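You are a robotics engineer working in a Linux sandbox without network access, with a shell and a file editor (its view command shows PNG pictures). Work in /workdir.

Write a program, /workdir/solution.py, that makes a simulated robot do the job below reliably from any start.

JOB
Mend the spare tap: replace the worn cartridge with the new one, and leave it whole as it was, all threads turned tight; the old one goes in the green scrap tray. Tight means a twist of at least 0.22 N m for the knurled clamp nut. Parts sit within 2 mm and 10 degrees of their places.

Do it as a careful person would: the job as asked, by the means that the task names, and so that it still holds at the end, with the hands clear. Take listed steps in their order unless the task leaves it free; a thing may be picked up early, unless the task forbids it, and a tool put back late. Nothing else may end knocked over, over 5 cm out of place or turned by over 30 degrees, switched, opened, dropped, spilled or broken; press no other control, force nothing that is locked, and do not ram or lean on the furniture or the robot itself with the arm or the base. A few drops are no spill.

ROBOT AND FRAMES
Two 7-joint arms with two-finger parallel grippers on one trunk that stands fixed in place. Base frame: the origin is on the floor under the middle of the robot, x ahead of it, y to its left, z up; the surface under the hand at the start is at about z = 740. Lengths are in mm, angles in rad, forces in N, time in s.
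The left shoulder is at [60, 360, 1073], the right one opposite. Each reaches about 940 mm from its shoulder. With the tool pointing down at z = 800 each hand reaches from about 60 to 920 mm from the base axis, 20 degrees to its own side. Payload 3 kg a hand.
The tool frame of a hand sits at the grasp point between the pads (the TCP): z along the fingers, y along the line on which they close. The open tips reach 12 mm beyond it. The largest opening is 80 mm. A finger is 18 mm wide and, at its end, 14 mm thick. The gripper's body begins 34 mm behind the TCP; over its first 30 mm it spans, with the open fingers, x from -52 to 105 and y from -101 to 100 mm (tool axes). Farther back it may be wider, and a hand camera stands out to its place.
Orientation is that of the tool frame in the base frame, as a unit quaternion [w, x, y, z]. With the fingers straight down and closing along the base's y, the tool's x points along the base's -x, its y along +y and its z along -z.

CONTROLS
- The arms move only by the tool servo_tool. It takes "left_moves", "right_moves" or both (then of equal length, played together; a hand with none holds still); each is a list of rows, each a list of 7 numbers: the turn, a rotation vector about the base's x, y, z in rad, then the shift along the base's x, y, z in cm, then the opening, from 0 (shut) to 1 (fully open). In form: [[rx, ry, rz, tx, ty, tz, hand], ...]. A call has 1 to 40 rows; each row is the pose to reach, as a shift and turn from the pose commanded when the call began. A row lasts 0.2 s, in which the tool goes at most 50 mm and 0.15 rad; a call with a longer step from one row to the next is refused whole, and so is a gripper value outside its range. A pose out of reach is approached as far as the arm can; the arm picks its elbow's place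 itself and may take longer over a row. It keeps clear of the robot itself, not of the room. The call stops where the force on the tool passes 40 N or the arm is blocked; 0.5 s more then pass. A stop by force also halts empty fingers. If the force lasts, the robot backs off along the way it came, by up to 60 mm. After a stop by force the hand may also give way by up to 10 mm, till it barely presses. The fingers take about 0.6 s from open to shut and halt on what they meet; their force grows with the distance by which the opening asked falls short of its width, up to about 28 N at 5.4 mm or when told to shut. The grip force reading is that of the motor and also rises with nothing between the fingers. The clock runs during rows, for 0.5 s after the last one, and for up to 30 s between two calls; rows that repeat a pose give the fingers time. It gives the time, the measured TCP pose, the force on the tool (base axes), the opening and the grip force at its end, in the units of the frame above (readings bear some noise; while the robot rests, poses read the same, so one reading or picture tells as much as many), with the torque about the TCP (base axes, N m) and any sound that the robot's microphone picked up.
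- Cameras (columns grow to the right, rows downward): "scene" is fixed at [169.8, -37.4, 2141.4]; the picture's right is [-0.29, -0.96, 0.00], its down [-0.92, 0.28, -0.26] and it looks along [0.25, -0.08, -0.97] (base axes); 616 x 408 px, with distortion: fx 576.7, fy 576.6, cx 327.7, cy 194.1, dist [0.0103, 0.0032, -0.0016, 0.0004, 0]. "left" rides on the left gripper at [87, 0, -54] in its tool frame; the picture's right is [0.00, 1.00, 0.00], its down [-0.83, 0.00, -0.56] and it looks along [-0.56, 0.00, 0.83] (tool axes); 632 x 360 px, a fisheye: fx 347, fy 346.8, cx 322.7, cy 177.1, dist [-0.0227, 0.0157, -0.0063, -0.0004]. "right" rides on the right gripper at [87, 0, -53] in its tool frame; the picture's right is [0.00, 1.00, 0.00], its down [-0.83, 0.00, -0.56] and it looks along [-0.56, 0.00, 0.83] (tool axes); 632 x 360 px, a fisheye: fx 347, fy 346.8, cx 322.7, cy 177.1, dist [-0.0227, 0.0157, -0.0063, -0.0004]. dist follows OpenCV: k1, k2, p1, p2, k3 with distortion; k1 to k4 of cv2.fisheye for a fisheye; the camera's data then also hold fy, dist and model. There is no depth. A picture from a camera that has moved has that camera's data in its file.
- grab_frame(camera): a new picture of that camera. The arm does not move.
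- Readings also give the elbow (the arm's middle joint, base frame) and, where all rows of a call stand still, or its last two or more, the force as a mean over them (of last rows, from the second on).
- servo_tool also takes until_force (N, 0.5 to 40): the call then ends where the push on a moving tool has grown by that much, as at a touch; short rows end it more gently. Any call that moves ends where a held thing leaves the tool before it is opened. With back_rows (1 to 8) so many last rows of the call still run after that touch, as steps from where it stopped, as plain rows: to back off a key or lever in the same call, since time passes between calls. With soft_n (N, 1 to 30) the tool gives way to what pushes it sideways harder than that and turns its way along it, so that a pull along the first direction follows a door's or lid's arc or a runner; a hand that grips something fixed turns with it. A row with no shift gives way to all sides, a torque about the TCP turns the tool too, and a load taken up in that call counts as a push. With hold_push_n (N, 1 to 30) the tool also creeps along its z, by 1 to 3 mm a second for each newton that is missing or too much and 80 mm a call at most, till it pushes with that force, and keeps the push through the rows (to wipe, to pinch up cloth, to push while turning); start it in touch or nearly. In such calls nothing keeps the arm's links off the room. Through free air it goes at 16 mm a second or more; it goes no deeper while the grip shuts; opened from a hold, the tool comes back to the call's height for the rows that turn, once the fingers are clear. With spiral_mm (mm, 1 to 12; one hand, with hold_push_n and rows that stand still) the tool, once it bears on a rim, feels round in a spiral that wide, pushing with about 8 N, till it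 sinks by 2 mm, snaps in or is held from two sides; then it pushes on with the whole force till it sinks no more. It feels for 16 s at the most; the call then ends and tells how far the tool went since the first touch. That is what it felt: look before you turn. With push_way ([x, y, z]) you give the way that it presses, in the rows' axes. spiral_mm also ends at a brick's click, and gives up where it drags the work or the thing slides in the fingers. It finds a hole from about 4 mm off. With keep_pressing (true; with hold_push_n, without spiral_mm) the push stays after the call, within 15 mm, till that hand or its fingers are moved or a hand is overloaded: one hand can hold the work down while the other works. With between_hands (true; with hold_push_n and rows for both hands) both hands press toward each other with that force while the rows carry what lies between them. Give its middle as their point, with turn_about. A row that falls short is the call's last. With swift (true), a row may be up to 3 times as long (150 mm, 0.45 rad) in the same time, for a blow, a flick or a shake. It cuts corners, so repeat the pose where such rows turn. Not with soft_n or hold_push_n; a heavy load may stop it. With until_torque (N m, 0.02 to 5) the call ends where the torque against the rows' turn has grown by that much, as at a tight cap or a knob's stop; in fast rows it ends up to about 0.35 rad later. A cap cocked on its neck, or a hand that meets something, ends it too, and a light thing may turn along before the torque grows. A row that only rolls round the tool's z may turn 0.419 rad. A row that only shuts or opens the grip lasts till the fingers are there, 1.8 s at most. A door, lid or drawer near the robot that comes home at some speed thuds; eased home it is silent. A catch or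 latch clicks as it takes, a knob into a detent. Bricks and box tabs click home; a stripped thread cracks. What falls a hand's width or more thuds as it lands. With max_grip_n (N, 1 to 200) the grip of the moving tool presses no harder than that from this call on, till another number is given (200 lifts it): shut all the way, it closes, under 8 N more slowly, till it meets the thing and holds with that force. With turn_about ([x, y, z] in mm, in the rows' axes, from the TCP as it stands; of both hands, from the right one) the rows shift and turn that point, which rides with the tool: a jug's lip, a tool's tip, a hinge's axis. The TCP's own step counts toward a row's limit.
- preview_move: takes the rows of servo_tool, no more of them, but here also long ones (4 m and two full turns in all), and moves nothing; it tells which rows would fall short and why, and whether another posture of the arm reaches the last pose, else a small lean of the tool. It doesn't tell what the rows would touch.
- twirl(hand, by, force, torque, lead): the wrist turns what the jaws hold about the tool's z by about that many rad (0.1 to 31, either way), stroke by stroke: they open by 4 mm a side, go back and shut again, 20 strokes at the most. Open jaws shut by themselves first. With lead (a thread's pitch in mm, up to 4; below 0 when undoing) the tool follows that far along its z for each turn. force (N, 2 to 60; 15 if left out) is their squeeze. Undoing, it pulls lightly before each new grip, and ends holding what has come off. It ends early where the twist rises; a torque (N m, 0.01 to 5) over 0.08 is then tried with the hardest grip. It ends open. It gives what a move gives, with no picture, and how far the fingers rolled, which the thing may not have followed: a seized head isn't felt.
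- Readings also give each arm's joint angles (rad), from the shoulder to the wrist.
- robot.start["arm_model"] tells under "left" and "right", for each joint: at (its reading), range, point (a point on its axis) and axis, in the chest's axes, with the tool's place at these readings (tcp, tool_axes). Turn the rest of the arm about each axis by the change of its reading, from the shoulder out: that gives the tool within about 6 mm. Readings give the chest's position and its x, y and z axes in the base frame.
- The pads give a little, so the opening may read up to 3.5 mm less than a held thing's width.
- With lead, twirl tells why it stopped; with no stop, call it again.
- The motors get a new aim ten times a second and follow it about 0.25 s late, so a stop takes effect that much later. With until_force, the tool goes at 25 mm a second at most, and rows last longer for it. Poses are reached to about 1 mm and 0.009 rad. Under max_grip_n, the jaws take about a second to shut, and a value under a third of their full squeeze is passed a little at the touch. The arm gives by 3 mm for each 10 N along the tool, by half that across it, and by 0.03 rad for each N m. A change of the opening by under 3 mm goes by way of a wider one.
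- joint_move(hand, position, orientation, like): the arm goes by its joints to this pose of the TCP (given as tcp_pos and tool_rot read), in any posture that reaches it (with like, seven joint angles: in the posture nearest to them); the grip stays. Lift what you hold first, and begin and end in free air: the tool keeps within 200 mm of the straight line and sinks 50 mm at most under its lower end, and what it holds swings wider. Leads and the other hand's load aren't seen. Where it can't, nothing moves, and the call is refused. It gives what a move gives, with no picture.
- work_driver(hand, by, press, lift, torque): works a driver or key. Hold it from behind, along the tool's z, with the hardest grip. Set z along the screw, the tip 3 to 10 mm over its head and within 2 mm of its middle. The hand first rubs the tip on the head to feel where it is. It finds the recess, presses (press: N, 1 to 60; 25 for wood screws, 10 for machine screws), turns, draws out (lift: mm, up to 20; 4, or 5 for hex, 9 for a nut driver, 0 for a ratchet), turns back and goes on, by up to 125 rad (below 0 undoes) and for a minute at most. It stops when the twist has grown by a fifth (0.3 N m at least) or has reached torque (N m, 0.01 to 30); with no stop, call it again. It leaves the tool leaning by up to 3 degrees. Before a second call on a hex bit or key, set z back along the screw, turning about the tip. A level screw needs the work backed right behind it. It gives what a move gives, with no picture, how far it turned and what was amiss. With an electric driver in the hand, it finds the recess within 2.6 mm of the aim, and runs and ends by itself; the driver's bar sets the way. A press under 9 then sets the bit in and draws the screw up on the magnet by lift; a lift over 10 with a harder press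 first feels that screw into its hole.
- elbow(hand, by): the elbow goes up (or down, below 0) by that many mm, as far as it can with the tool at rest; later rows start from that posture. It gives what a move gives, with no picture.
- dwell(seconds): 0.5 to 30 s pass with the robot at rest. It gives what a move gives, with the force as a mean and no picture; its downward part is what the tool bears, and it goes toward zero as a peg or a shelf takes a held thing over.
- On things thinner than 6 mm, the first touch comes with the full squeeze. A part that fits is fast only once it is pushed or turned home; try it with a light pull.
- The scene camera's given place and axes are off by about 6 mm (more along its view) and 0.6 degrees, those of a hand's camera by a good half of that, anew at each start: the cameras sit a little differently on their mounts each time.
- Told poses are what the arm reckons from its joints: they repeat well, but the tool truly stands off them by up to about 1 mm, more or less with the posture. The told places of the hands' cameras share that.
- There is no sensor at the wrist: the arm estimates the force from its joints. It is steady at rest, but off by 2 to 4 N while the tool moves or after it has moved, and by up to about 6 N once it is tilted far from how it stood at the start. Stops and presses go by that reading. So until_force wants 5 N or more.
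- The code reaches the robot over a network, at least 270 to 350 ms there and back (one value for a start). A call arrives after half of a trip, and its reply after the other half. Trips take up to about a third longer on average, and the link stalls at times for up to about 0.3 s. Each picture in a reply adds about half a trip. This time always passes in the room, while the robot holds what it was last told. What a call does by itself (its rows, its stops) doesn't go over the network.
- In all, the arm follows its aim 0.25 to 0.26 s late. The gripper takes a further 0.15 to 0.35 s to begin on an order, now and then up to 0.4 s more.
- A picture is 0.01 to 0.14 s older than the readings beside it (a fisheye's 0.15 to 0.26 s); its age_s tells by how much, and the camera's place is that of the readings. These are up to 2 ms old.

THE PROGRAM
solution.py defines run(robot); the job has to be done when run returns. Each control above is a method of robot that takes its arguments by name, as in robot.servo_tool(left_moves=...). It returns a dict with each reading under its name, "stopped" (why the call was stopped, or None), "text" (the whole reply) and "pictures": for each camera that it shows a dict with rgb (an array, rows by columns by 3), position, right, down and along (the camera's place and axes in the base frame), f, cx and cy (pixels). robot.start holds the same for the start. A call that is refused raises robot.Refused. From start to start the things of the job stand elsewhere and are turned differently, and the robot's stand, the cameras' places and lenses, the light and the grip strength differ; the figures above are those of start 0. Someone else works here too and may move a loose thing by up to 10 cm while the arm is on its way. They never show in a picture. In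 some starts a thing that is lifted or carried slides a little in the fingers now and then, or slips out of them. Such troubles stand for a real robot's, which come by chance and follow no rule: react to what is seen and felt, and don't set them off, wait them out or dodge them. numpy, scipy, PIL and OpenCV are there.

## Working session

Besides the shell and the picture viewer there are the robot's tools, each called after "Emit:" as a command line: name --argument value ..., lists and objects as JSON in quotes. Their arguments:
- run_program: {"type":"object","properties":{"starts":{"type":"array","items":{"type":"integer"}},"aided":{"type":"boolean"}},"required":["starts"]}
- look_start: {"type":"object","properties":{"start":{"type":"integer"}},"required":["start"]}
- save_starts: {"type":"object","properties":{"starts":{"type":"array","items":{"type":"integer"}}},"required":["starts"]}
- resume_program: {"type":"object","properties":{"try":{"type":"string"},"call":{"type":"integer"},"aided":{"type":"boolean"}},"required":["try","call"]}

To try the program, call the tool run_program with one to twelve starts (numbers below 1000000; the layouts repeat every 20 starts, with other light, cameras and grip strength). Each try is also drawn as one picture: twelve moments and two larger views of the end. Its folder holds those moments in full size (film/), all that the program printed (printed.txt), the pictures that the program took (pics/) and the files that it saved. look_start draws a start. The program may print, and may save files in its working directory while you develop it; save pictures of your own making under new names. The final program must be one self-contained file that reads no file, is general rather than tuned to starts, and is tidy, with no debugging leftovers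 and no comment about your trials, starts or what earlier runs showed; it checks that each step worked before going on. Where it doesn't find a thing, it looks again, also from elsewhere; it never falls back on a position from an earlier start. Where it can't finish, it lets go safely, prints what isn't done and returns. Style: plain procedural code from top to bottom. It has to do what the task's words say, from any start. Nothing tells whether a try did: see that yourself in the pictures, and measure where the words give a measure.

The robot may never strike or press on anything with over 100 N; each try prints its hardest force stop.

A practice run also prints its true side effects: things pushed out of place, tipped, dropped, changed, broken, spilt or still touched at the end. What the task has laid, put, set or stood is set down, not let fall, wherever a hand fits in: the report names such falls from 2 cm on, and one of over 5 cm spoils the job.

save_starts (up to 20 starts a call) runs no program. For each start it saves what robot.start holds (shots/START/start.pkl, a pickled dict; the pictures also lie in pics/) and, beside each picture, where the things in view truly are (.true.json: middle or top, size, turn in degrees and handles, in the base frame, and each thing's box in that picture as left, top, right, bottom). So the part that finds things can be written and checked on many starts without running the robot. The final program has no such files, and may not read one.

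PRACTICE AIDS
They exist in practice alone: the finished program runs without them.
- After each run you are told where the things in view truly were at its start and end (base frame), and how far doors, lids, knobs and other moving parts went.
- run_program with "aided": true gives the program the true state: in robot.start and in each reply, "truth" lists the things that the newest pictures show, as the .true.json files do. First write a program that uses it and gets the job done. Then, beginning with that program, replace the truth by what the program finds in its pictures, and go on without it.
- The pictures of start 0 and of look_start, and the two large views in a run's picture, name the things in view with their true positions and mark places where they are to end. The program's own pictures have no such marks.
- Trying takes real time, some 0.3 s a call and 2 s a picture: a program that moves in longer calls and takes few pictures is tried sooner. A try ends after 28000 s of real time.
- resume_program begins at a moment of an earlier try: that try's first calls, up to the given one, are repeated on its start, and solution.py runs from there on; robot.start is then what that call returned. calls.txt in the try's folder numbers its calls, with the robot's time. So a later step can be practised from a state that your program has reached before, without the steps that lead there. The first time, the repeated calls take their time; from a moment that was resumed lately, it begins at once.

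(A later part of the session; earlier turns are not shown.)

```bash
cd /workdir; ls; ls src dev runs; wc -l src/*.py; cat src/00_head.py src/10_shapes.py
```

```text
__pycache__
dev
pics
runs
shots
solution.py
src
start0
dev:
a.png
a1.py
b.png
brief.sh
build.sh
bundle.pkl
bundle.py
c1.py
c2.py
c3.py
cam.py
e1.py
e2.py
e3.py
e4.py
e5.py
e6.py
e7.py
e8.py
hook.py
lib0.py
log.sh
mont.py
mounts.pkl
scenes0.png
scenes1.png
t.py
t1.py
t2.py
t3.py
t4.py
t5.py
t6.py
t7.py
t8.py

runs:
002_start0
003_start0
004_start0
005_start0
006_start0
007_start0
008_start0
009_start0
010_start1
010_start16
010_start2
010_start3
011_start0
012_start20
012_start21
012_start22
012_start23
012_start24
012_start25
012_start26
012_start27
012_start28
012_start29
013_start20
014_start22
015_start22
016_start22
017_start22
018_start22
019_start1
019_start16
019_start3
019_start5

src:
00_head.py
10_shapes.py
20_models.py
30_vision.py
40_search.py
50_arm.py
60_plan.py
70_job.py
   83 src/00_head.py
  148 src/10_shapes.py
   55 src/20_models.py
  144 src/30_vision.py
  184 src/40_search.py
  113 src/50_arm.py
  208 src/60_plan.py
  489 src/70_job.py
 1424 total
"""Mend the spare tap with the right arm and its hand camera.

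Every part is known by its shape and is found by fitting that shape to the edges in the
pictures. Lengths are in mm, and a pose is a 4 x 4 matrix in the base frame.
"""
import cv2
import numpy as np
from scipy import ndimage
from scipy.spatial.transform import Rotation

UP = np.array([0.0, 0.0, 1.0])
state = {}


class Setback(Exception):
    """A step did not work, but another try may."""


class Trouble(Exception):
    """A step did not work and cannot be made good."""


# ---------------------------------------------------------------- poses

def pose(position=(0, 0, 0), turn=np.eye(3)):
    T = np.eye(4)
    T[:3, :3] = turn
    T[:3, 3] = position
    return T


def about(axis, degrees):
    return Rotation.from_euler(axis, degrees, degrees=True).as_matrix()


def rotation(vector):
    return Rotation.from_rotvec(vector).as_matrix()


def turn_between(A, B):
    """Rotation vector, in base axes, that takes the orientation of A to that of B."""
    return Rotation.from_matrix(B[:3, :3] @ A[:3, :3].T).as_rotvec()


def inverse(T):
    return pose(-T[:3, :3].T @ T[:3, 3], T[:3, :3].T)


def apply(T, points):
    return np.asarray(points, float) @ T[:3, :3].T + T[:3, 3]


def shifted(T, shift):
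    return pose(T[:3, 3] + shift, T[:3, :3])


def unit(vectors):
    return vectors / (np.linalg.norm(vectors, axis=-1, keepdims=True) + 1e-9)


def yaw_of(T):
    return np.degrees(np.arctan2(T[1, 0] - T[0, 1], T[0, 0] + T[1, 1]))


def tilt_of(T):
    return np.degrees(np.arccos(np.clip(T[2, 2], -1, 1)))


def apart(A, B):
    """How far two poses differ, in mm, with a degree counted as 0.4 mm."""
    return np.linalg.norm(A[:3, 3] - B[:3, 3]) + 0.4 * np.degrees(np.linalg.norm(turn_between(A, B)))


def swing(start, end):
    """Shortest rotation that takes one direction to another."""
    axis = np.cross(start, end)
    return rotation(unit(axis) * np.arctan2(np.linalg.norm(axis), np.dot(start, end)))


def wrap(degrees, period=360.0):
    return (degrees + period / 2) % period - period / 2


# ---------------------------------------------------------------- shapes

CELL = 0.25


def lattice(*axes):
    return np.stack(np.meshgrid(*axes, indexing="ij"), axis=-1).reshape(-1, len(axes)).astype(float)


def circle(radius, height, spacing=9.0):
    angle = np.linspace(0, 2 * np.pi, max(12, int(2 * np.pi * radius / spacing)), endpoint=False)
    return np.c_[radius * np.cos(angle), radius * np.sin(angle), angle * 0 + height]


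def turned(profile, at=np.eye(4), drawn=True, spacing=9.0):
    """A solid of revolution. Its profile lists radius, height and how the circle there shows:
    1 as a line, 0 only against the background, -1 never."""
    corners = np.array(profile, float)
    radius, low, high = corners[:, 0].max(), corners[:, 1].min(), corners[:, 1].max()
    field = np.zeros((int((high - low + 4) / CELL), int((radius + 2) / CELL)), np.uint8)
    cv2.fillPoly(field, [np.round((corners[:, :2] - [0, low - 2]) / CELL).astype(np.int32)], 1)
    field = (ndimage.distance_transform_edt(1 - field) - ndimage.distance_transform_edt(field)) * CELL
    skin = [circle(*(start + share * (end - start)), spacing)
            for start, end in zip(corners[:, :2], np.roll(corners[:, :2], -1, axis=0)) if start[0] or end[0]
            for share in np.arange(0, 1, spacing / (np.linalg.norm(end - start) + 1e-6))]
    return dict(at=at, drawn=drawn, profile=corners, field=field, skin=np.concatenate(skin),
                low=np.array([-radius, -radius, low]), high=np.array([radius, radius, high]))


def block(low, high, at=np.eye(4), drawn=True, spacing=9.0):
    low, high = np.array(low, float), np.array(high, float)
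    grid = lattice(*(np.linspace(a, b, int((b - a) / spacing) + 2) for a, b in zip(low, high)))
    return dict(at=at, drawn=drawn, low=low, high=high, skin=grid[((grid == low) | (grid == high)).any(1)])


def rod(start, end, radius, drawn=True):
    way = np.subtract(end, start, dtype=float)
    length = np.linalg.norm(way)
    return turned([(0, 0, 0), (radius, 0, -1), (radius, length, -1), (0, length, 0)],
                  pose(start, swing(UP, way / length)), drawn)


def placed(shapes, T, drawn=True):
    return [dict(shape, at=T @ shape["at"], drawn=drawn and shape["drawn"]) for shape in shapes]


def skin_of(shapes):
    return np.concatenate([apply(shape["at"], shape["skin"]) for shape in shapes])


def local_distance(shape, points):
    if "field" not in shape:
        out = np.maximum(shape["low"] - points, points - shape["high"])
        return np.linalg.norm(np.maximum(out, 0), axis=-1) + np.minimum(out.max(-1), 0)
    field = shape["field"]
    column = np.hypot(points[..., 0], points[..., 1]) / CELL
    row = (points[..., 2] - shape["low"][2] + 2) / CELL
    near_column = np.minimum(column, field.shape[1] - 1)
    near_row = np.clip(row, 0, field.shape[0] - 1)
    inner = field[np.round(near_row).astype(int), np.round(near_column).astype(int)]
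    beyond = np.hypot(column - near_column, row - near_row) * CELL
    return np.where(beyond > 0, np.hypot(inner, beyond), inner)


def distance(shapes, points):
    """Distance from each point to the nearest of the shapes, below 0 inside one."""
    return np.min([local_distance(shape, apply(inverse(shape["at"]), points)) for shape in shapes], axis=0)


def hidden(shapes, points, eye):
    """Which of the points are covered by one of the shapes, seen from the eye."""
    covered = np.zeros(len(points), bool)
    for shape in shapes:
        back = inverse(shape["at"])
        start = apply(back, points)
        way = apply(back, eye) - start + 1e-9
        first, second = (shape["low"] + 0.3 - start) / way, (shape["high"] - 0.3 - start) / way
        enter = np.maximum(np.minimum(first, second).max(1), 0)
        leave = np.minimum(np.maximum(first, second).min(1), 1)
        hit = np.flatnonzero((enter < leave) & ~covered)
        if "field" in shape and len(hit):
            steps = enter[hit, None] + (leave - enter)[hit, None] * np.linspace(0, 1, 40)
            inside = local_distance(shape, start[hit, None] + steps[..., None] * way[hit, None])
            hit = hit[inside.min(1) < -0.55]
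        covered[hit] = True
    return covered


def line_points(start, end, spacing):
    count = max(1, int(round(np.linalg.norm(end - start) / spacing)))
    share = (np.arange(count)[:, None] + 0.5) / count
    return start + share * (end - start), np.tile(unit(end - start), (count, 1))


def turned_lines(shape, eye, spacing):
    profile = shape["profile"]
    sides = np.roll(profile[:, :2], -1, axis=0) - profile[:, :2]
    normals = unit(sides[:, ::-1] * [1, -1])
    eye_radius, eye_angle = np.hypot(eye[0], eye[1]), np.arctan2(eye[1], eye[0])
    lines = []
    for i, (radius, height, shows) in enumerate(profile):
        if radius > 0 and shows >= 0:
            count = max(8, int(2 * np.pi * radius / spacing))
            angle = (np.arange(count) + 0.5) * 2 * np.pi / count
            out = eye_radius * np.cos(angle - eye_angle) - radius
            before, after = (n[0] * out + n[1] * (eye[2] - height) > 0 for n in (normals[i - 1], normals[i]))
            angle = angle[(before | after) if shows else (before != after)]
            lines.append((np.c_[radius * np.cos(angle), radius * np.sin(angle), angle * 0 + height],
                          np.c_[-np.sin(angle), np.cos(angle), angle * 0]))
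        if radius > 0 and normals[i, 0] > 0.05 and np.linalg.norm(sides[i]) > spacing / 2:
            cosine = (radius - normals[i, 1] * (eye[2] - height) / normals[i, 0]) / (eye_radius + 1e-9)
            for side in (-1, 1) if abs(cosine) < 1 else ():
                angle = eye_angle + side * np.arccos(cosine)
                ends = [np.array([r * np.cos(angle), r * np.sin(angle), z])
                        for r, z in (profile[i, :2], profile[i, :2] + sides[i])]
                lines.append(line_points(*ends, spacing))
    return lines


def block_lines(shape, eye, spacing):
    bounds = np.array([shape["low"], shape["high"]])
    facing = np.array([eye < bounds[0], eye > bounds[1]])
    lines = []
    for along in range(3):
        a, b = (along + 1) % 3, (along + 2) % 3
        for i, j in ((0, 0), (0, 1), (1, 0), (1, 1)):
            if facing[i, a] or facing[j, b]:
                ends = bounds.copy()
                ends[:, a], ends[:, b] = bounds[i, a], bounds[j, b]
                length = bounds[1, along] - bounds[0, along]
                lines.append(line_points(*ends, max(spacing, length / 25)))
    return lines


def outline(shapes, eye, others, spacing):
    """Points on the lines that the shapes show to the eye, and the lines' directions there."""
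    points, ways = [], []
    for shape in shapes:
        if shape["drawn"]:
            lines_of = turned_lines if "field" in shape else block_lines
            for spots, way in lines_of(shape, apply(inverse(shape["at"]), eye), spacing):
                points.append(apply(shape["at"], spots))
                ways.append(way @ shape["at"][:3, :3].T)
    points, ways = np.concatenate(points), np.concatenate(ways)
    seen = ~hidden(shapes + others, points, eye)
    return points[seen], ways[seen]
```

```bash
cd /workdir; cat src/20_models.py src/30_vision.py
```

```text
# ---------------------------------------------------------------- the things of the job

TABLE = 740.0
SPOUT = [(0, -20, 64), (0, -50, 64), (0, -63, 70), (0, -80, 110), (0, -91, 121), (0, -114, 125), (0, -127, 118),
         (0, -134, 101), (0, -134, 82)]
CARTRIDGE = [turned([(0, 0, 0), (17.1, 0.2, 1), (17, 14, 1), (17.2, 33.5, 1), (11.9, 34, 1), (12.1, 47.2, 1), (0, 48, 0)]),
             block((-5, -5, 48), (5, 5, 77.6))]
SHAPES = {
    "body": [turned([(0, 33, 0), (31.4, 33, -1), (31.4, 35, 1), (23.9, 38.8, 1), (23.8, 92, -1), (28.3, 98, 0),
                     (28.9, 106.5, 1), (20.6, 110, -1), (20.3, 120, -1), (18.5, 119.3, 1), (18.1, 89, 0), (0, 89, 0)]),
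             block((-64.7, -99.6, 6.3), (64.7, 69.6, 33.3)), block((-67, -102, 0.3), (67, 72, 6.3))]
    + [rod(start, end, 8.9) for start, end in zip(SPOUT, SPOUT[1:])],
    "old": CARTRIDGE,
    "new": CARTRIDGE,
    "ring": [turned([(12.7, 0.3, 1), (17.1, 0.2, 1), (17.2, 8.6, 1), (12.7, 8.9, 1)])],
    "nut": [turned([(21.5, 0, 1), (24.7, 0.1, 1), (24.6, 25.3, 1), (12.5, 25.7, 1), (12.7, 22.2, 1), (21.5, 22, 0)])],
    "dome": [turned([(26, -0.1, 1), (28.8, -0.3, 1), (28.7, 30, 1), (23.2, 37.2, 0), (14.1, 43, 0), (8.7, 42.6, 1),
                     (9.2, 41, -1), (14, 41, -1), (26, 29, -1)])],
    "lever": [turned([(0, 0, 0), (12.8, -0.3, 1), (12.9, 18.6, 1), (8.2, 24, 0), (6.6, 24.1, 1), (0, 24.1, 0)]),
              turned([(0, 10, 0), (4.5, 10, -1), (4.5, 26, -1), (6.6, 27.6, 0), (6.3, 31, 1), (8.6, 66, 0), (6, 76, 1),
                      (3.5, 76, -1), (3.3, 80, 0), (0, 80, 0)], pose((0, 0, 8.4), about("y", -90)))],
    "tray": [block((-54, -54, 0), (54, 54, 4), drawn=False)]
    + [block((53, -48, 1), (54.5, 48, 27.5), pose(turn=about("z", angle))) for angle in (0, 90, 180, 270)],
}
SKINS = {name: skin_of(shapes) for name, shapes in SHAPES.items()}

# Where each part sits in the tap. A cartridge's groove runs along its y, like the rib that it sits on.
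SEAT = {name: pose((0, 0, height), about("y", lean)) for name, height, lean in (
    ("old", 89, 0), ("new", 89, 0), ("ring", 123, 0), ("nut", 110, 0), ("dome", 107, 0), ("lever", 150.6, -3))}

# Spots of known colour on each thing, and the colours' bounds: the logarithms of brightness, of
# red over green and of blue over green, each taken against the wood of the bench.
BARREL = [circle(17.2, 19), circle(17.2, 28), circle(12.1, 41)]
SPOTS = {name: (colour, np.concatenate(circles)) for name, colour, circles in (
    ("body", "brass", [circle(23.9, 52), circle(23.9, 75), circle(28.7, 102)]),
    ("old", "brown", BARREL),
    ("new", "blue", BARREL),
    ("ring", "red", [circle(15, 8.8), circle(15, 0.2), circle(17.2, 4.5)]),
    ("nut", "grey", [circle(16, 25.6), circle(21, 25.5)]),
    ("dome", "brass", [circle(28.8, 8), circle(28.7, 22), circle(26, 33.6), circle(18, 40.6), circle(26, 8)]),
    ("lever", "grey", [apply(SHAPES["lever"][1]["at"], circle(*place)) for place in ((7, 40), (7.7, 52), (8.5, 64))]),
    ("tray", "green", [circle(20, 4), circle(48, 4)]))}
COLOURS = {"wood": ((-1.2, -0.17, -0.06), (0.8, 0.07, 0.09)), "brass": ((-2.0, 0.05, -1.5), (0.5, 0.5, -0.15)),
           "brown": ((-2.2, -0.1, -0.2), (-0.9, 0.3, 0.2)), "blue": ((-2.5, -1.5, 0.5), (0.3, -0.12, 2.0)),
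           "red": ((-2.8, 0.5, -0.05), (0.0, 2.0, 0.45)), "grey": ((-0.8, -0.25, 0.25), (0.8, -0.11, 0.42)),
           "green": ((-2.0, -1.5, -0.15), (0.4, -0.38, 0.35))}

FINGER = [block((-9, 0, -10), (9, 14, 12), spacing=6), block((-11, 6, -34), (11, 26, -2))]


def finger_shapes(hand, width):
    return [shape for angle in (0, 180) for shape in
            placed(FINGER, hand @ pose(turn=about("z", angle)) @ pose((0, width / 2, 0)))]


# ---------------------------------------------------------------- pictures

EDGE = 0.05
STANDING = (30, 30, 1e-3, 1e-5, 1e-5, 0.3)
ANYHOW = (10, 10, 10, 0.2, 0.2, 0.2)


def make_shot(picture, hand, width):
    """A picture with what the fits need of it: its camera, its colours and its edges."""
    image = cv2.GaussianBlur(np.log(picture["rgb"].astype(np.float32) + 20), (0, 0), 0.8)
    axes = np.array([picture["right"], picture["down"], picture["along"]], float).T
    dx, dy = (cv2.Scharr(image, cv2.CV_32F, *order, scale=1 / 32) for order in ((1, 0), (0, 1)))
    red, green, blue = np.log(np.maximum(np.exp(image) - 16, 4)).transpose(2, 0, 1)
    return dict(camera=pose(picture["position"], Rotation.from_matrix(axes).as_matrix()),
                focal=np.array([picture["f"], picture["fy"]]), centre=np.array([picture["cx"], picture["cy"]]),
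                dist=np.array(picture["dist"], float), fingers=finger_shapes(hand, width),
                tints=np.dstack([green, red - green, blue - green]),
                edges=np.dstack([(dx * dx - dy * dy).sum(2), (2 * dx * dy).sum(2)]))


def camera_of(shot):
    return shot["camera"] @ state["mount"]


def project(shot, points):
    """Pixels of points in a fisheye picture."""
    local = apply(inverse(camera_of(shot)), points)
    radius = np.hypot(local[..., 0], local[..., 1]) + 1e-9
    angle = np.minimum(np.arctan2(radius, local[..., 2]), 1.3)
    bent = angle * np.polyval([*shot["dist"][::-1], 1], angle * angle)
    return local[..., :2] * (bent / radius)[..., None] * shot["focal"] + shot["centre"]


def in_picture(shot, pixels, margin=3):
    size = np.array(shot["tints"].shape[1::-1])
    return np.all((pixels > margin) & (pixels < size - 1 - margin), axis=-1)


def sample(image, pixels):
    rows, columns = pixels[..., 1].ravel(), pixels[..., 0].ravel()
    layers = [ndimage.map_coordinates(layer, [rows, columns], order=1, mode="nearest")
              for layer in np.atleast_3d(image).transpose(2, 0, 1)]
    return np.stack(layers, axis=-1).reshape(*pixels.shape[:-1], *image.shape[2:])


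def seen_lines(shapes, shot, others, spacing_px=4.0):
    """The shapes' visible line points, their pixels and the lines' normals in the picture."""
    eye = camera_of(shot)[:3, 3]
    spacing = spacing_px * np.linalg.norm(shapes[0]["at"][:3, 3] - eye) / shot["focal"][0]
    points, ways = outline(shapes, eye, others + shot["fingers"], spacing)
    pixels = project(shot, points)
    normals = unit(project(shot, points + 0.1 * ways) - pixels)[:, ::-1] * [1, -1]
    keep = in_picture(shot, pixels)
    return points[keep], pixels[keep], normals[keep]


def edge_profiles(shot, pixels, normals, offsets):
    """How strongly the picture changes across each line, at these offsets from it."""
    along = normals[:, ::-1] * [1, -1]
    spots = pixels[:, None] + offsets[None, :, None] * normals[:, None]
    edges = sum(sample(shot["edges"], spots + side * along[:, None]) for side in (-1.5, 0, 1.5)) / 3
    doubled = np.c_[normals[:, 0] ** 2 - normals[:, 1] ** 2, 2 * normals[:, 0] * normals[:, 1]]
    across = np.einsum("ijk,ik->ij", edges, doubled)
    return np.sqrt(np.maximum(2 * across - np.linalg.norm(edges, axis=2), 0))


def nearest_edges(shot, pixels, normals, reach):
    """For each line point, the offset of the likeliest edge near it and how clear that edge is."""
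    offsets = np.arange(-2.5 * reach - 1, 2.5 * reach + 1.1, 0.5)
    strength = ndimage.gaussian_filter1d(edge_profiles(shot, pixels, normals, offsets), 1.0, axis=1)
    before, middle, after = strength[:, :-2], strength[:, 1:-1], strength[:, 2:]
    clear = np.where((middle >= before) & (middle > after), middle ** 2 / (middle ** 2 + EDGE ** 2), 0)
    best = np.argmax(clear * np.exp(-0.5 * (offsets[1:-1] / reach) ** 2), axis=1)
    pick = np.arange(len(pixels)), best
    bend = np.minimum(before[pick] - 2 * middle[pick] + after[pick], -1e-9)
    return offsets[1:-1][best] + np.clip(0.25 * (before[pick] - after[pick]) / bend, -0.5, 0.5), clear[pick]


def support(shapes, shots, others):
    """The share of the shapes' lines that the pictures bear out, and the number of points tried."""
    total, count = 0.0, 0
    for shot in shots:
        points, pixels, normals = seen_lines(shapes, shot, others)
        if len(points):
            offset, clear = nearest_edges(shot, pixels, normals, 1.0)
            total += np.sum(np.sqrt(clear) * np.exp(-0.5 * (offset / 0.9) ** 2))
            count += len(points)
    return total / (count + 5), count


def likeness(tints, colour):
    low, high = np.array(COLOURS[colour]) + state["wood"]
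    beyond = np.maximum(np.maximum(low - tints, tints - high), 0) / (0.15, 0.04, 0.04)
    return np.exp(-0.5 * (beyond ** 2).sum(-1))


def colour_match(name, T, shots, others):
    """The share of a thing's visible spots that have its colour; a half if none can be seen."""
    colour, spots = SPOTS[name]
    spots = apply(T, spots)
    matches = [[0.5, 0.5]]
    for shot in shots:
        pixels = project(shot, spots)
        covers = placed(SHAPES[name], T) + others + shot["fingers"]
        seen = in_picture(shot, pixels) & ~hidden(covers, spots, camera_of(shot)[:3, 3])
        matches.append(likeness(sample(shot["tints"], pixels[seen]), colour))
    return np.concatenate(matches).mean()


def fit(shapes, T, shots, others, freedom, reaches=(6, 4, 2.5, 1.5, 1), axes=np.eye(3), mount_freedom=(1e-5,) * 6):
    """Move the shapes from the pose T until their lines lie on the edges in the pictures.

    freedom is how far they may be off: shifts along and turns about the axes. With
    mount_freedom, the camera's seat on the hand is corrected as well.
    """
    stiffness = 1 / np.r_[freedom, mount_freedom] ** 2
    moved = np.zeros(12)
    for reach in reaches:
        slopes, gaps, weights = [], [], []
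        for shot in shots:
            points, pixels, normals = seen_lines(placed(shapes, T), shot, others)
            if len(points):
                offset, clear = nearest_edges(shot, pixels, normals, reach)
                slope = np.stack([((project(shot, points + 0.01 * axis) - pixels) * normals).sum(1) * 100
                                  for axis in np.eye(3)], axis=1)
                camera = camera_of(shot)
                slopes.append(np.c_[slope @ axes, np.cross(points - T[:3, 3], slope) @ axes, -slope @ camera[:3, :3],
                                    -np.cross(points - camera[:3, 3], slope) @ camera[:3, :3]])
                gaps.append(offset)
                weights.append(clear)
        if not slopes:
            break
        slopes, gaps, weights = (np.concatenate(a) for a in (slopes, gaps, weights))
        step = np.zeros(12)
        for scale in (1.0, 0.8, 0.6, 0.5, 0.5):
            weight = weights / (1 + ((gaps - slopes @ step) / (scale * reach)) ** 2) ** 2 / reach ** 2
            step = np.linalg.solve(slopes.T @ (slopes * weight[:, None]) + np.diag(stiffness),
                                   slopes.T @ (gaps * weight) - stiffness * moved)
        moved += step
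        T = pose(T[:3, 3] + axes @ step[:3], rotation(axes @ step[3:6]) @ T[:3, :3])
        state["mount"] = state["mount"] @ pose(step[6:9], rotation(step[9:]))
    return T
```

```bash
cd /workdir; cat src/40_search.py src/50_arm.py
```

```text
# ---------------------------------------------------------------- finding things in pictures

MAP_CELL = 4.0
MAP_CORNER = np.array([150.0, -850.0])
MAP_SIZE = (250, 320)


def tap_shapes():
    """The body with all that sits on it, in the body's own frame."""
    return SHAPES["body"] + [shape for name in state["stack"] for shape in placed(SHAPES[name], SEAT[name])]


def shapes_of(name):
    return tap_shapes() if name == "body" else SHAPES[name]


def pose_of(name):
    if name == state["held"]:
        return state["hand"] @ state["grasp"]
    if name in state["stack"]:
        return state["at"]["body"] @ SEAT[name]
    return state["at"][name]


def scene(*without):
    """The shapes of all things whose places are known, but for those named."""
    names = [name for name in [*state["at"], state["held"]] if name and name not in without]
    return [shape for name in names for shape in placed(shapes_of(name), pose_of(name))]


def floor_at(point):
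    """Height of what a thing would stand on there: the tap's board, the tray or the bench."""
    for name, index in (("body", 1), ("tray", 0)):
        if name in state["at"]:
            plate = SHAPES[name][index]
            local = apply(inverse(state["at"][name]), point)[:2]
            if np.all((local > plate["low"][:2]) & (local < plate["high"][:2])):
                return TABLE + plate["high"][2]
    return TABLE


def quality(name, T, shots):
    """How well the pictures show the thing at this pose, from 0 to 1."""
    others = scene(name)
    share, count = support(placed(shapes_of(name), T), shots, others)
    return share * (0.55 + 0.45 * colour_match(name, T, shots, others)) * min(1.0, count / 30)


def cover_mask(shot, shapes):
    mask = np.zeros(shot["tints"].shape[:2], np.uint8)
    for shape in shapes:
        cv2.fillConvexPoly(mask, cv2.convexHull(np.round(project(shot, skin_of([shape]))).astype(np.int32)), 1)
    return cv2.dilate(mask, np.ones((5, 5), np.uint8)) > 0


def colour_seeds(name, shots, heights, count):
    """Places that have the thing's colour in the pictures, the likeliest first."""
    colour, spots = SPOTS[name]
    size = 0.5 * np.linalg.norm(spots - spots.mean(0), axis=1).mean()
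    axes = np.arange(280, 950, 6.0), np.arange(-700, 300, 6.0), TABLE + np.array(heights, float)
    places = lattice(*axes)
    known = [shape for shape in scene(name) if "field" in shape]
    votes, views = np.zeros(len(places)), np.zeros(len(places))
    for shot in shots:
        match = likeness(shot["tints"], colour)
        match = np.where(cover_mask(shot, known), np.minimum(match, 0.2), match)
        blur = size * shot["focal"][0] / (camera_of(shot)[2, 3] - TABLE)
        blobs = cv2.GaussianBlur(match, (0, 0), blur) - 0.8 * cv2.GaussianBlur(match, (0, 0), 3 * blur)
        pixels = project(shot, places)
        seen = in_picture(shot, pixels)
        seen[seen] = sample(cover_mask(shot, shot["fingers"]).astype(np.float32), pixels[seen]) < 0.5
        votes[seen] += np.sqrt(np.maximum(sample(blobs, pixels[seen]), 0))
        views += seen
    votes /= views + 0.5
    seeds = []
    while len(seeds) < count and votes.max() > 0.08:
        seeds.append(places[np.argmax(votes)])
        votes[np.linalg.norm(places - seeds[-1], axis=1) < 20 + 2 * size] = 0
    return seeds


def attitudes(name, kind):
    """Orientations to try: "standing", "resting" in any way that is stable, or "leaning" anyhow."""
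    yaws = np.arange(0, 360, 15)
    if name == "lever":
        rolls = {"standing": [0], "resting": [0, 90, -90, 130, -130, 180], "leaning": [0, 90, -90, 180]}[kind]
        slopes = [-50, -20, 20, 50] if kind == "leaning" else [0]
        return [about("xyz", (roll, slope, yaw)) for roll in rolls for slope in slopes for yaw in yaws]
    upright = [about("z", yaw) for yaw in {"body": yaws, "tray": yaws[:6], "old": yaws[:6:2],
                                           "new": yaws[:6:2]}.get(name, [0])]
    tilts = {"standing": [], "resting": [90, 180], "leaning": [15, 30, 48, 68, 90, 112, 135, 158, 180]}[kind]
    return upright + [about("yz", (tilt, yaw)) for tilt in tilts
                      for yaw in np.linspace(0, 360, 1 + int(23 * np.sin(np.radians(tilt))), endpoint=False)]


def edge_maps(shot):
    """For eight directions, how near each pixel is to an edge that runs that way."""
    if "maps" not in shot:
        doubled = np.arange(8) * np.pi / 4
        across = shot["edges"] @ np.array([np.cos(doubled), np.sin(doubled)], np.float32)
        power = np.maximum(3 * across - 2 * np.linalg.norm(shot["edges"], axis=2, keepdims=True), 0)
        maps = ndimage.gaussian_filter(np.sqrt(power / (power + EDGE ** 2)), (1, 1, 0))
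        maps = ndimage.maximum_filter(maps, (3, 3, 1))
        shot["maps"] = maps - 0.5 * maps.mean(2, keepdims=True)
    return shot["maps"]


def rough_match(shapes, T, shifts, shots, others):
    """How well the lines meet edges when the shapes are moved from T by each of the shifts."""
    total, count = np.zeros(len(shifts)), 8
    for shot in shots:
        points, pixels, normals = seen_lines(placed(shapes, T), shot, others, 7.0)
        if len(points):
            maps = edge_maps(shot)
            way = np.round(np.arctan2(normals[:, 1], normals[:, 0]) / np.pi * 8).astype(int) % 8
            slide = project(shot, points.mean(0) + shifts) - project(shot, points.mean(0))
            spots = np.clip(np.round(pixels + slide[:, None]).astype(int), 0, np.array(maps.shape[1::-1]) - 1)
            total += maps[spots[..., 1], spots[..., 0], way].sum(1)
            count += len(points)
    return total / count


def search(name, shots, seeds, kind):
    """The best pose of a thing near any of the seeds, and its quality."""
    shapes, others = shapes_of(name), scene(name)
    skin, middle = skin_of(shapes), SPOTS[name][1].mean(0)
    span = np.arange(-18, 19, 3.0 if kind == "leaning" else 2.0)
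    shifts = lattice(span, span, span if kind == "leaning" else [0])
    guesses = []
    for seed in seeds:
        for turn in attitudes(name, kind):
            T = pose(seed - turn @ middle, turn)
            if kind != "leaning":
                T[2, 3] = (TABLE if name in ("body", "tray") else floor_at(seed)) - (skin @ turn[2]).min()
            scores = rough_match(shapes, T, shifts, shots, others if kind == "leaning" else [])
            guesses.append((scores.max(), shifted(T, shifts[scores.argmax()])))
    guesses.sort(key=lambda guess: -guess[0] * (1 + colour_match(name, guess[1], shots[:1], [])))
    best = (0.0, None)
    for _, T in guesses[:3 if kind == "standing" else 10]:
        T = fit(shapes, T, shots, others, STANDING if kind == "standing" else ANYHOW, (4, 3, 2, 1.5, 1))
        depth = max(TABLE - apply(T, skin)[:, 2].min(), -distance(others, apply(T, skin)).min() if others else 0)
        score = quality(name, T, shots) - 0.03 * max(0.0, depth - 3)
        if score > best[0]:
            best = (score, T)
    return best


def learn_wood(shots):
    """The bench's colour under this light: the commonest strong tint in reach of the hand."""
    places = lattice(np.arange(400, 760, 6.0), np.arange(-400, 100, 6.0), [TABLE])
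    tints = np.concatenate([sample(shot["tints"], pixels[in_picture(shot, pixels)])
                            for shot in shots for pixels in [project(shot, places)]])
    state["wood"] = np.median(tints[tints[:, 2] < np.percentile(tints[:, 2], 70)], axis=0)


def map_bench(shots):
    """Chart where the bench is bare, and where something tall (the leaflet, a wall) bounds it."""
    cells = lattice(*(np.arange(n) for n in MAP_SIZE)) * MAP_CELL + MAP_CORNER
    places = np.c_[cells, np.full(len(cells), TABLE)]
    wood, views, shaded = (np.zeros(len(places)) for _ in range(3))
    for shot in shots:
        pixels = project(shot, places)
        inside = in_picture(shot, pixels) & (sample(cover_mask(shot, shot["fingers"]) * 1.0, pixels) < 0.5)
        covered = sample(cover_mask(shot, scene()) * 1.0, pixels) > 0.5
        wood += (inside & ~covered) * likeness(sample(shot["tints"], pixels), "wood")
        views += inside & ~covered
        shaded += inside & covered
    under_spout = np.linalg.norm(cells - apply(state["at"]["body"], (0, -140, 0))[:2], axis=1) < 90
    bare = np.where(views > 0, wood > 0.55 * views, shaded > 0) | (distance(scene(), places) < 10) | under_spout
    bare = ndimage.binary_opening(ndimage.median_filter(bare.reshape(MAP_SIZE), 3), iterations=3)
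    tap_row, tap_column = np.round((state["at"]["body"][:2, 3] - MAP_CORNER) / MAP_CELL).astype(int)
    patches = ndimage.label(bare)[0]
    bare = patches == patches[tap_row, tap_column]
    bench = ndimage.binary_fill_holes(ndimage.binary_closing(np.pad(bare, 12), iterations=10))[12:-12, 12:-12]
    tall = ~bench
    tall[:tap_row - 15] = tall[tap_row - 15]
    for key, blocked in (("to_clutter", bench & ~bare), ("to_edge", ~bench & ~tall), ("to_tall", tall)):
        state[key] = (ndimage.distance_transform_edt(~blocked) - 0.5) * MAP_CELL


def on_map(key, points):
    return sample(state[key], ((points[..., :2] - MAP_CORNER) / MAP_CELL)[..., ::-1])


# ---------------------------------------------------------------- the arm

DOWN = np.diag([-1.0, 1.0, -1.0])


def hand_pose(position, yaw=0.0, pitch=0.0):
    """Fingers down. At yaw 0 the camera is on the robot's side; pitch tips the fingers away from it."""
    return pose(position, about("z", yaw) @ about("y", -pitch) @ DOWN)


def hand_yaw(hand):
    return wrap(yaw_of(hand[:3, :3] @ DOWN) - 45) + 45


def hand_lean(hand):
    return 180 - tilt_of(hand)


def raised(hand, height):
    return shifted(hand, height * UP)


def backed(hand, length):
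    return hand @ pose((0, 0, -length))


def between(start, end, step):
    """Hand poses along a straight way, turning only through the wrist's free range."""
    yaws = [hand_yaw(start), hand_yaw(end)]
    leans = [Rotation.from_matrix(swing(-UP, hand[:3, 2])).as_rotvec() for hand in (start, end)]
    shift = end[:3, 3] - start[:3, 3]
    turn = np.radians(abs(yaws[1] - yaws[0])) + np.linalg.norm(leans[1] - leans[0])
    count = max(1, int(np.ceil(max(np.linalg.norm(shift) / step, turn / 0.14))))
    return [pose(start[:3, 3] + share * shift, rotation(leans[0] + share * (leans[1] - leans[0]))
                 @ about("z", yaws[0] + share * (yaws[1] - yaws[0])) @ DOWN)
            for share in np.arange(1, count + 1) / count]


def forget(name):
    """Note that a thing is no longer where it was thought to be."""
    state["last_seen"][name] = apply(pose_of(name), SPOTS[name][1].mean(0))
    state["at"].pop(name, None)
    if name in state["stack"]:
        state["stack"].remove(name)
    if name == state["held"]:
        state["held"] = None


def take_in(reply):
    """Keep the readings of a reply, and tell why the call was stopped, if it was."""
    w, x, y, z = reply["right_tool_rot"]
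    state["hand"] = pose(reply["right_tcp_pos"], Rotation.from_quat([x, y, z, w]).as_matrix())
    state["width"] = reply["right_grip_width"]
    stopped = reply.get("stopped") or ""
    if state["held"] and (state["width"] < 3 or "left the tool" in stopped):
        forget(state["held"])
        raise Setback("it slipped out of the fingers")
    return stopped


def row(turn=(0, 0, 0), shift=(0, 0, 0)):
    return [*map(float, turn), *(float(mm) / 10 for mm in shift), state["opening"]]


def row_to(hand):
    return row(turn_between(state["hand"], hand), hand[:3, 3] - state["hand"][:3, 3])


def servo(rows, **options):
    return take_in(state["robot"].servo_tool(right_moves=rows, **options))


def move(target, step=40.0, **options):
    """Go straight to a hand pose, by at most step mm a row."""
    for _ in range(8):
        way = between(state["hand"], target, step)
        rows = [row_to(hand) for hand in way[:21]]
        stopped = servo(rows + rows[-1:], **options)
        if stopped or len(way) <= 21:
            return stopped
    return "the arm does not get there"


def roll_to(yaw, rise=0.0):
    """Turn the upright hand on the spot."""
    turn = np.radians(yaw - hand_yaw(state["hand"]))
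    count = int(abs(turn) / 0.4) + 1
    rows = [row(share * turn * -state["hand"][:3, 2], share * rise * UP) for share in np.arange(1, count + 1) / count]
    return servo(rows + rows[-1:])


def in_reach(hand):
    way = between(state["hand"], raised(hand, 120), 80)[::-3][::-1] + [hand]
    return "every row is in reach" in state["robot"].preview_move(right_moves=[row_to(step) for step in way])["text"]


def set_fingers(width, force=200):
    state["opening"] = float(np.clip(width / 80, 0, 1))
    return servo([row()] * 2, max_grip_n=force)


def take_shot():
    picture = state["robot"].grab_frame(camera="right")["pictures"]["right"]
    return make_shot(picture, state["hand"], state["width"])


def park_left_arm():
    shift = np.array([400, 430, 1200]) - state["robot"].start["left_tcp_pos"]
    count = int(np.linalg.norm(shift) / 40) + 1
    rows = [[0, 0, 0, *map(float, shift * (i + 1) / count / 10), 1] for i in range(count)]
    take_in(state["robot"].servo_tool(left_moves=rows))
```

```bash
cd /workdir; cat src/60_plan.py
```

```text
# ---------------------------------------------------------------- planning

ROOM = 10.0
SPARE_OPENING = 14.0
RANK = 1000.0
GRIPPER = skin_of([block((-24, -104, -64), (24, 104, -32)), block((-54, -23, -84), (-24, 23, -35)),
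                   block((24, -28, -88), (108, 28, -35)), block((-40, -108, -108), (40, 108, -64), spacing=15),
                   turned([(0, -270, 0), (70, -270, 0), (58, -108, 0), (0, -108, 0)], spacing=20)])

# Where a part may be gripped: on which of its shapes, how far along it, how wide it is there, and how
# far the TCP stays back. The first grip is the one by which it is taken off and put on.
CARTRIDGE_GRIPS = [(1, 68, 10, 0), (0, 41, 24.2, 0), (0, 41, 24.2, 6), (0, 20, 34.2, 6)]
GRIPS = {"old": CARTRIDGE_GRIPS, "new": CARTRIDGE_GRIPS,
         "ring": [(0, 6, 34.2, 8), (0, 4.5, 34.2, 2)],
         "nut": [(0, 20, 49.2, 7), (0, 13, 49.2, 0), (0, 13, 49.2, 6), (0, 6, 49.2, 4)],
         "dome": [(0, 24, 57.4, 5.5), (0, 20, 57.4, 0), (0, 14, 57.4, 5), (0, 7, 57.4, 0)],
         "lever": [(0, 9.4, 25.6, 4), (0, 9.4, 25.6, 9), (1, 38, 13.6, 4), (1, 38, 13.6, 8)]}

# How far from upright a part may be set down, to settle on its base by itself.
SLACK = {"old": 20, "new": 20, "ring": 60, "nut": 30, "dome": 25, "lever": 45}


def hand_points(hand, width):
    return np.r_[apply(hand, GRIPPER), skin_of(finger_shapes(hand, width))]


def load_points(hand):
    return apply(hand @ state["grasp"], SKINS[state["held"]]) if state["held"] else np.zeros((0, 3))


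def gaps(points, obstacles):
    """How near the points come to each obstacle, to strange things on the bench, and to the leaflet or a wall."""
    height = points[:, 2] - TABLE
    clutter = np.hypot(np.maximum(on_map("to_clutter", points), 0), np.maximum(height - 45, 0))
    tall = 0.3 * (on_map("to_tall", points - np.outer(height, (0.25, 0, 0))) + 8)
    low = points[height < 260]
    return np.array([clutter.min(), tall.min(), *(distance([shape], low).min(initial=ROOM) for shape in obstacles)])


def crowding(hands, width, obstacles):
    """0 where the hand has room at all these poses, more the nearer it comes to things, infinite where it hits."""
    least = np.inf
    for hand in hands:
        points = hand_points(hand, width)
        least = np.minimum(least, gaps(points, obstacles))
        if least.min() < 0 or points[:, 2].min() < TABLE:
            return np.inf
    return np.maximum(ROOM - least, 0).sum()


def cheapest(options, more_cost):
    """The option that costs least, once more_cost is added to its own; None if none can be done."""
    best, least = None, np.inf
    for tried, option in enumerate(sorted(options, key=lambda option: option["cost"])):
        if option["cost"] >= least or best and tried > 250:
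            break
        total = option["cost"] + more_cost(option)
        if total < least and (hand_lean(option["hand"]) < 10 or in_reach(option["hand"])):
            best, least = option, total
    return best


def posture_cost(hand):
    yaw = hand_yaw(hand)
    return abs(yaw - 35) / 15 + hand_lean(hand) / 8 if -75 <= yaw <= 165 and hand_lean(hand) < 56 else np.inf


def way_down(hand):
    return [raised(hand, height) for height in (0, 25, 50, 90, 130)]


def travel(target, lowest=0.0):
    """Go to a hand pose over the top of things: up, across at the lowest level that is clear, and down."""
    start, obstacles = state["hand"], scene(state["held"])

    def all_points(hand):
        return np.r_[hand_points(hand, max(state["width"], 80 * state["opening"])), load_points(hand)]

    def route_cost(route):
        way = [hand for leg in zip(route, route[1:]) for hand in between(*leg, 20)]
        short = ROOM - np.min([gaps(all_points(hand), obstacles) for hand in way], axis=0)
        return np.sum(np.maximum(short, 0) ** 2)

    route = [start, target]
    if apart(pose((*start[:2, 3], target[2, 3]), start[:3, :3]), target) > 8:
        hanging = max(hand[2, 3] - all_points(hand)[:, 2].min() for hand in (start, target))
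        base = max(start[2, 3], target[2, 3], TABLE + 90 + hanging, lowest)
        turning_place = state["turning_place"]
        least = np.inf
        for level, detour in lattice(base + np.array([0, 20, 45, 75, 110, 150]), [0, 1]):
            if (level - base) / 15 + 3 * detour < least:
                stops = [(start[:2, 3], start), *[(turning_place, start), (turning_place, target)] * int(detour),
                         (target[:2, 3], target)]
                across = [pose((*place, level), hand[:3, :3]) for place, hand in stops]
                cost = route_cost(across) + (level - base) / 15 + 3 * detour
                if cost < least:
                    least, route = cost, [start, *across, target]
    for before, hand in zip(route, route[1:]):
        if apart(before, hand) > 0.5 and move(hand, 30.0 if state["held"] else 45.0):
            raise Setback("the arm was stopped on its way")


def seat_hands(name, grasp):
    """The hand poses that would hold a part so gripped at its seat."""
    yaws = {"lever": [0], "old": [0, 180], "new": [0, 180]}.get(name, range(0, 360, 15))
    hands = [state["at"]["body"] @ pose(SEAT[name][:3, 3], about("z", yaw)) @ inverse(grasp) for yaw in yaws]
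    return [hand for hand in hands if hand_lean(hand) < 12 and -60 < hand_yaw(hand) < 150]


def rests(name, grasp, width):
    """Ways to set a part so gripped down at the origin: the hand, and the pose that the part settles in.
    Standing it up ranks before laying it on its side, and that before leaving it upside down."""
    hand = hand_pose((0, 0, 0))
    axis = (hand @ grasp)[:3, 2]
    options = []
    for rank, goal, slack in ((1, UP, SLACK[name]), (2, unit(axis * [1, 1, 0] + [1e-4, 0, 0]), 10), (3, -UP, 10)):
        angle = np.degrees(np.arccos(np.clip(axis @ goal, -1, 1)))
        for short in np.arange(0, min(slack, angle) + 1, 5):
            if angle - short < 56:
                tipped = pose(turn=rotation(unit(np.cross(axis, goal)) * np.radians(angle - short))) @ hand
                touch = -apply(tipped @ grasp, SKINS[name])[:, 2].min()
                fall = max(0.0, 0.5 - hand_points(tipped, width + 8)[:, 2].min() - touch)
                settled = pose(turn=swing(axis, goal)) @ hand @ grasp
                settled = raised(settled, -apply(settled, SKINS[name])[:, 2].min())
                if fall < 10:
                    options.append(dict(cost=rank * RANK + short + 3 * fall + hand_lean(tipped) / 8, rank=rank,
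                                        hand=raised(tipped, touch + fall), fall=fall, settled=settled))
    return sorted(options, key=lambda option: option["cost"])


def grasps(name, T, worst_rank):
    """Ways to grip a part that lies at T. Those by which it can be put on rank first, then the
    others by how well it can be set down from them."""
    options = []
    for number, (index, along, width, back) in enumerate(GRIPS[name] if worst_rank else GRIPS[name][:1]):
        shape = SHAPES[name][index]
        frame = T @ shape["at"]
        axis, spot = frame[:3, 2], apply(frame, (0, 0, along))
        square = "field" not in shape
        first = frame[:3, 1] if square or abs(axis[2]) > 0.95 else unit(np.cross(axis, UP))
        for angle in np.radians(np.arange(0, 360, 90 if square else 15)):
            across = rotation(axis * angle) @ first
            down = unit(across * across[2] - UP)
            pitched = [rotation(across * np.radians(pitch)) @ down for pitch in (0, 20, -20, 32, -32, 44, -44, 54, -54)]
            for way in [-axis] + (pitched if worst_rank else []):
                hand = pose(spot - back * way, np.array([np.cross(across, way), across, way]).T)
                if abs(across[2]) < 0.65 and posture_cost(hand) < np.inf:
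                    grasp = inverse(hand) @ T
                    fitting = number == 0 and way @ axis < -0.999 and bool(seat_hands(name, grasp))
                    twist = abs(wrap(yaw_of(DOWN @ grasp[:3, :3]))) if name == "lever" else 0
                    if fitting and twist < 20:
                        options.append(dict(cost=posture_cost(hand) + twist, rank=0, hand=hand, width=width))
                    elif worst_rank and hand_points(hand, width)[:, 2].min() > TABLE:
                        options += [dict(rest, cost=rest["cost"] + posture_cost(hand), hand=hand, width=width)
                                    for rest in rests(name, grasp, width)[:1] if rest["rank"] <= worst_rank]
    return options


def plan_grasp(name, T, worst_rank):
    obstacles = scene(name, "body") + placed(SHAPES[name], T) + placed(tap_shapes(), state["at"]["body"])

    def more_cost(option):
        hover = backed(option["hand"], 45)
        hands = way_down(option["hand"]) + [backed(option["hand"], 22)] + way_down(hover)
        return crowding(hands, min(80.0, option["width"] + SPARE_OPENING), obstacles)

    return cheapest(grasps(name, T, worst_rank), more_cost)


def free_spots(name):
    """Places on the bench to lay a part aside, with their costs: near the tap, but far from edges and other things."""
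    span = np.arange(-300, 301, 20)
    spots = state["at"]["body"][:3, 3] + lattice(span, span, [0])
    size = np.hypot(*SKINS[name][:, :2].T).max() if name != "lever" else 45
    taken = skin_of(scene(name))[::3, :2]
    to_things = np.array([np.linalg.norm(taken - spot[:2], axis=1).min() for spot in spots])
    free = np.min([to_things, on_map("to_clutter", spots) - 30, on_map("to_tall", spots) - 60], axis=0) - size
    to_edge = on_map("to_edge", spots)
    costs = (np.linalg.norm(spots - state["at"]["body"][:3, 3], axis=1) / 12 + np.maximum(130 - to_edge, 0) / 3
             + np.maximum(30 - free, 0))
    return [(costs[i], spots[i]) for i in np.flatnonzero((free > 10) & (to_edge > size + 25))]


def plan_rest(name, spots):
    """Where and how to set the held part down, so that it is easier to grip the next time."""
    obstacles, width = scene(name), state["width"]
    middle = SKINS[name].mean(0)
    for rest in rests(name, state["grasp"], width):
        centred = pose(-apply(rest["settled"], middle) * [1, 1, 0])
        options = [dict(cost=cost + posture_cost(turned_there @ rest["hand"]), fall=rest["fall"],
                        hand=turned_there @ rest["hand"], settled=turned_there @ rest["settled"])
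                   for cost, spot in spots for yaw in range(-70, 170, 20)
                   for turned_there in [pose(spot, about("z", yaw)) @ centred]]
        tried = []

        def more_cost(option):
            cost = crowding(way_down(option["hand"]), width + 8, obstacles)
            if cost < np.inf and len(tried) < 25:
                tried.append(plan_grasp(name, option["settled"], rest["rank"] - 1))
                return cost + (0 if tried[-1] else RANK)
            return cost + RANK

        best = cheapest(options, more_cost)
        if best:
            return best
    return None
```

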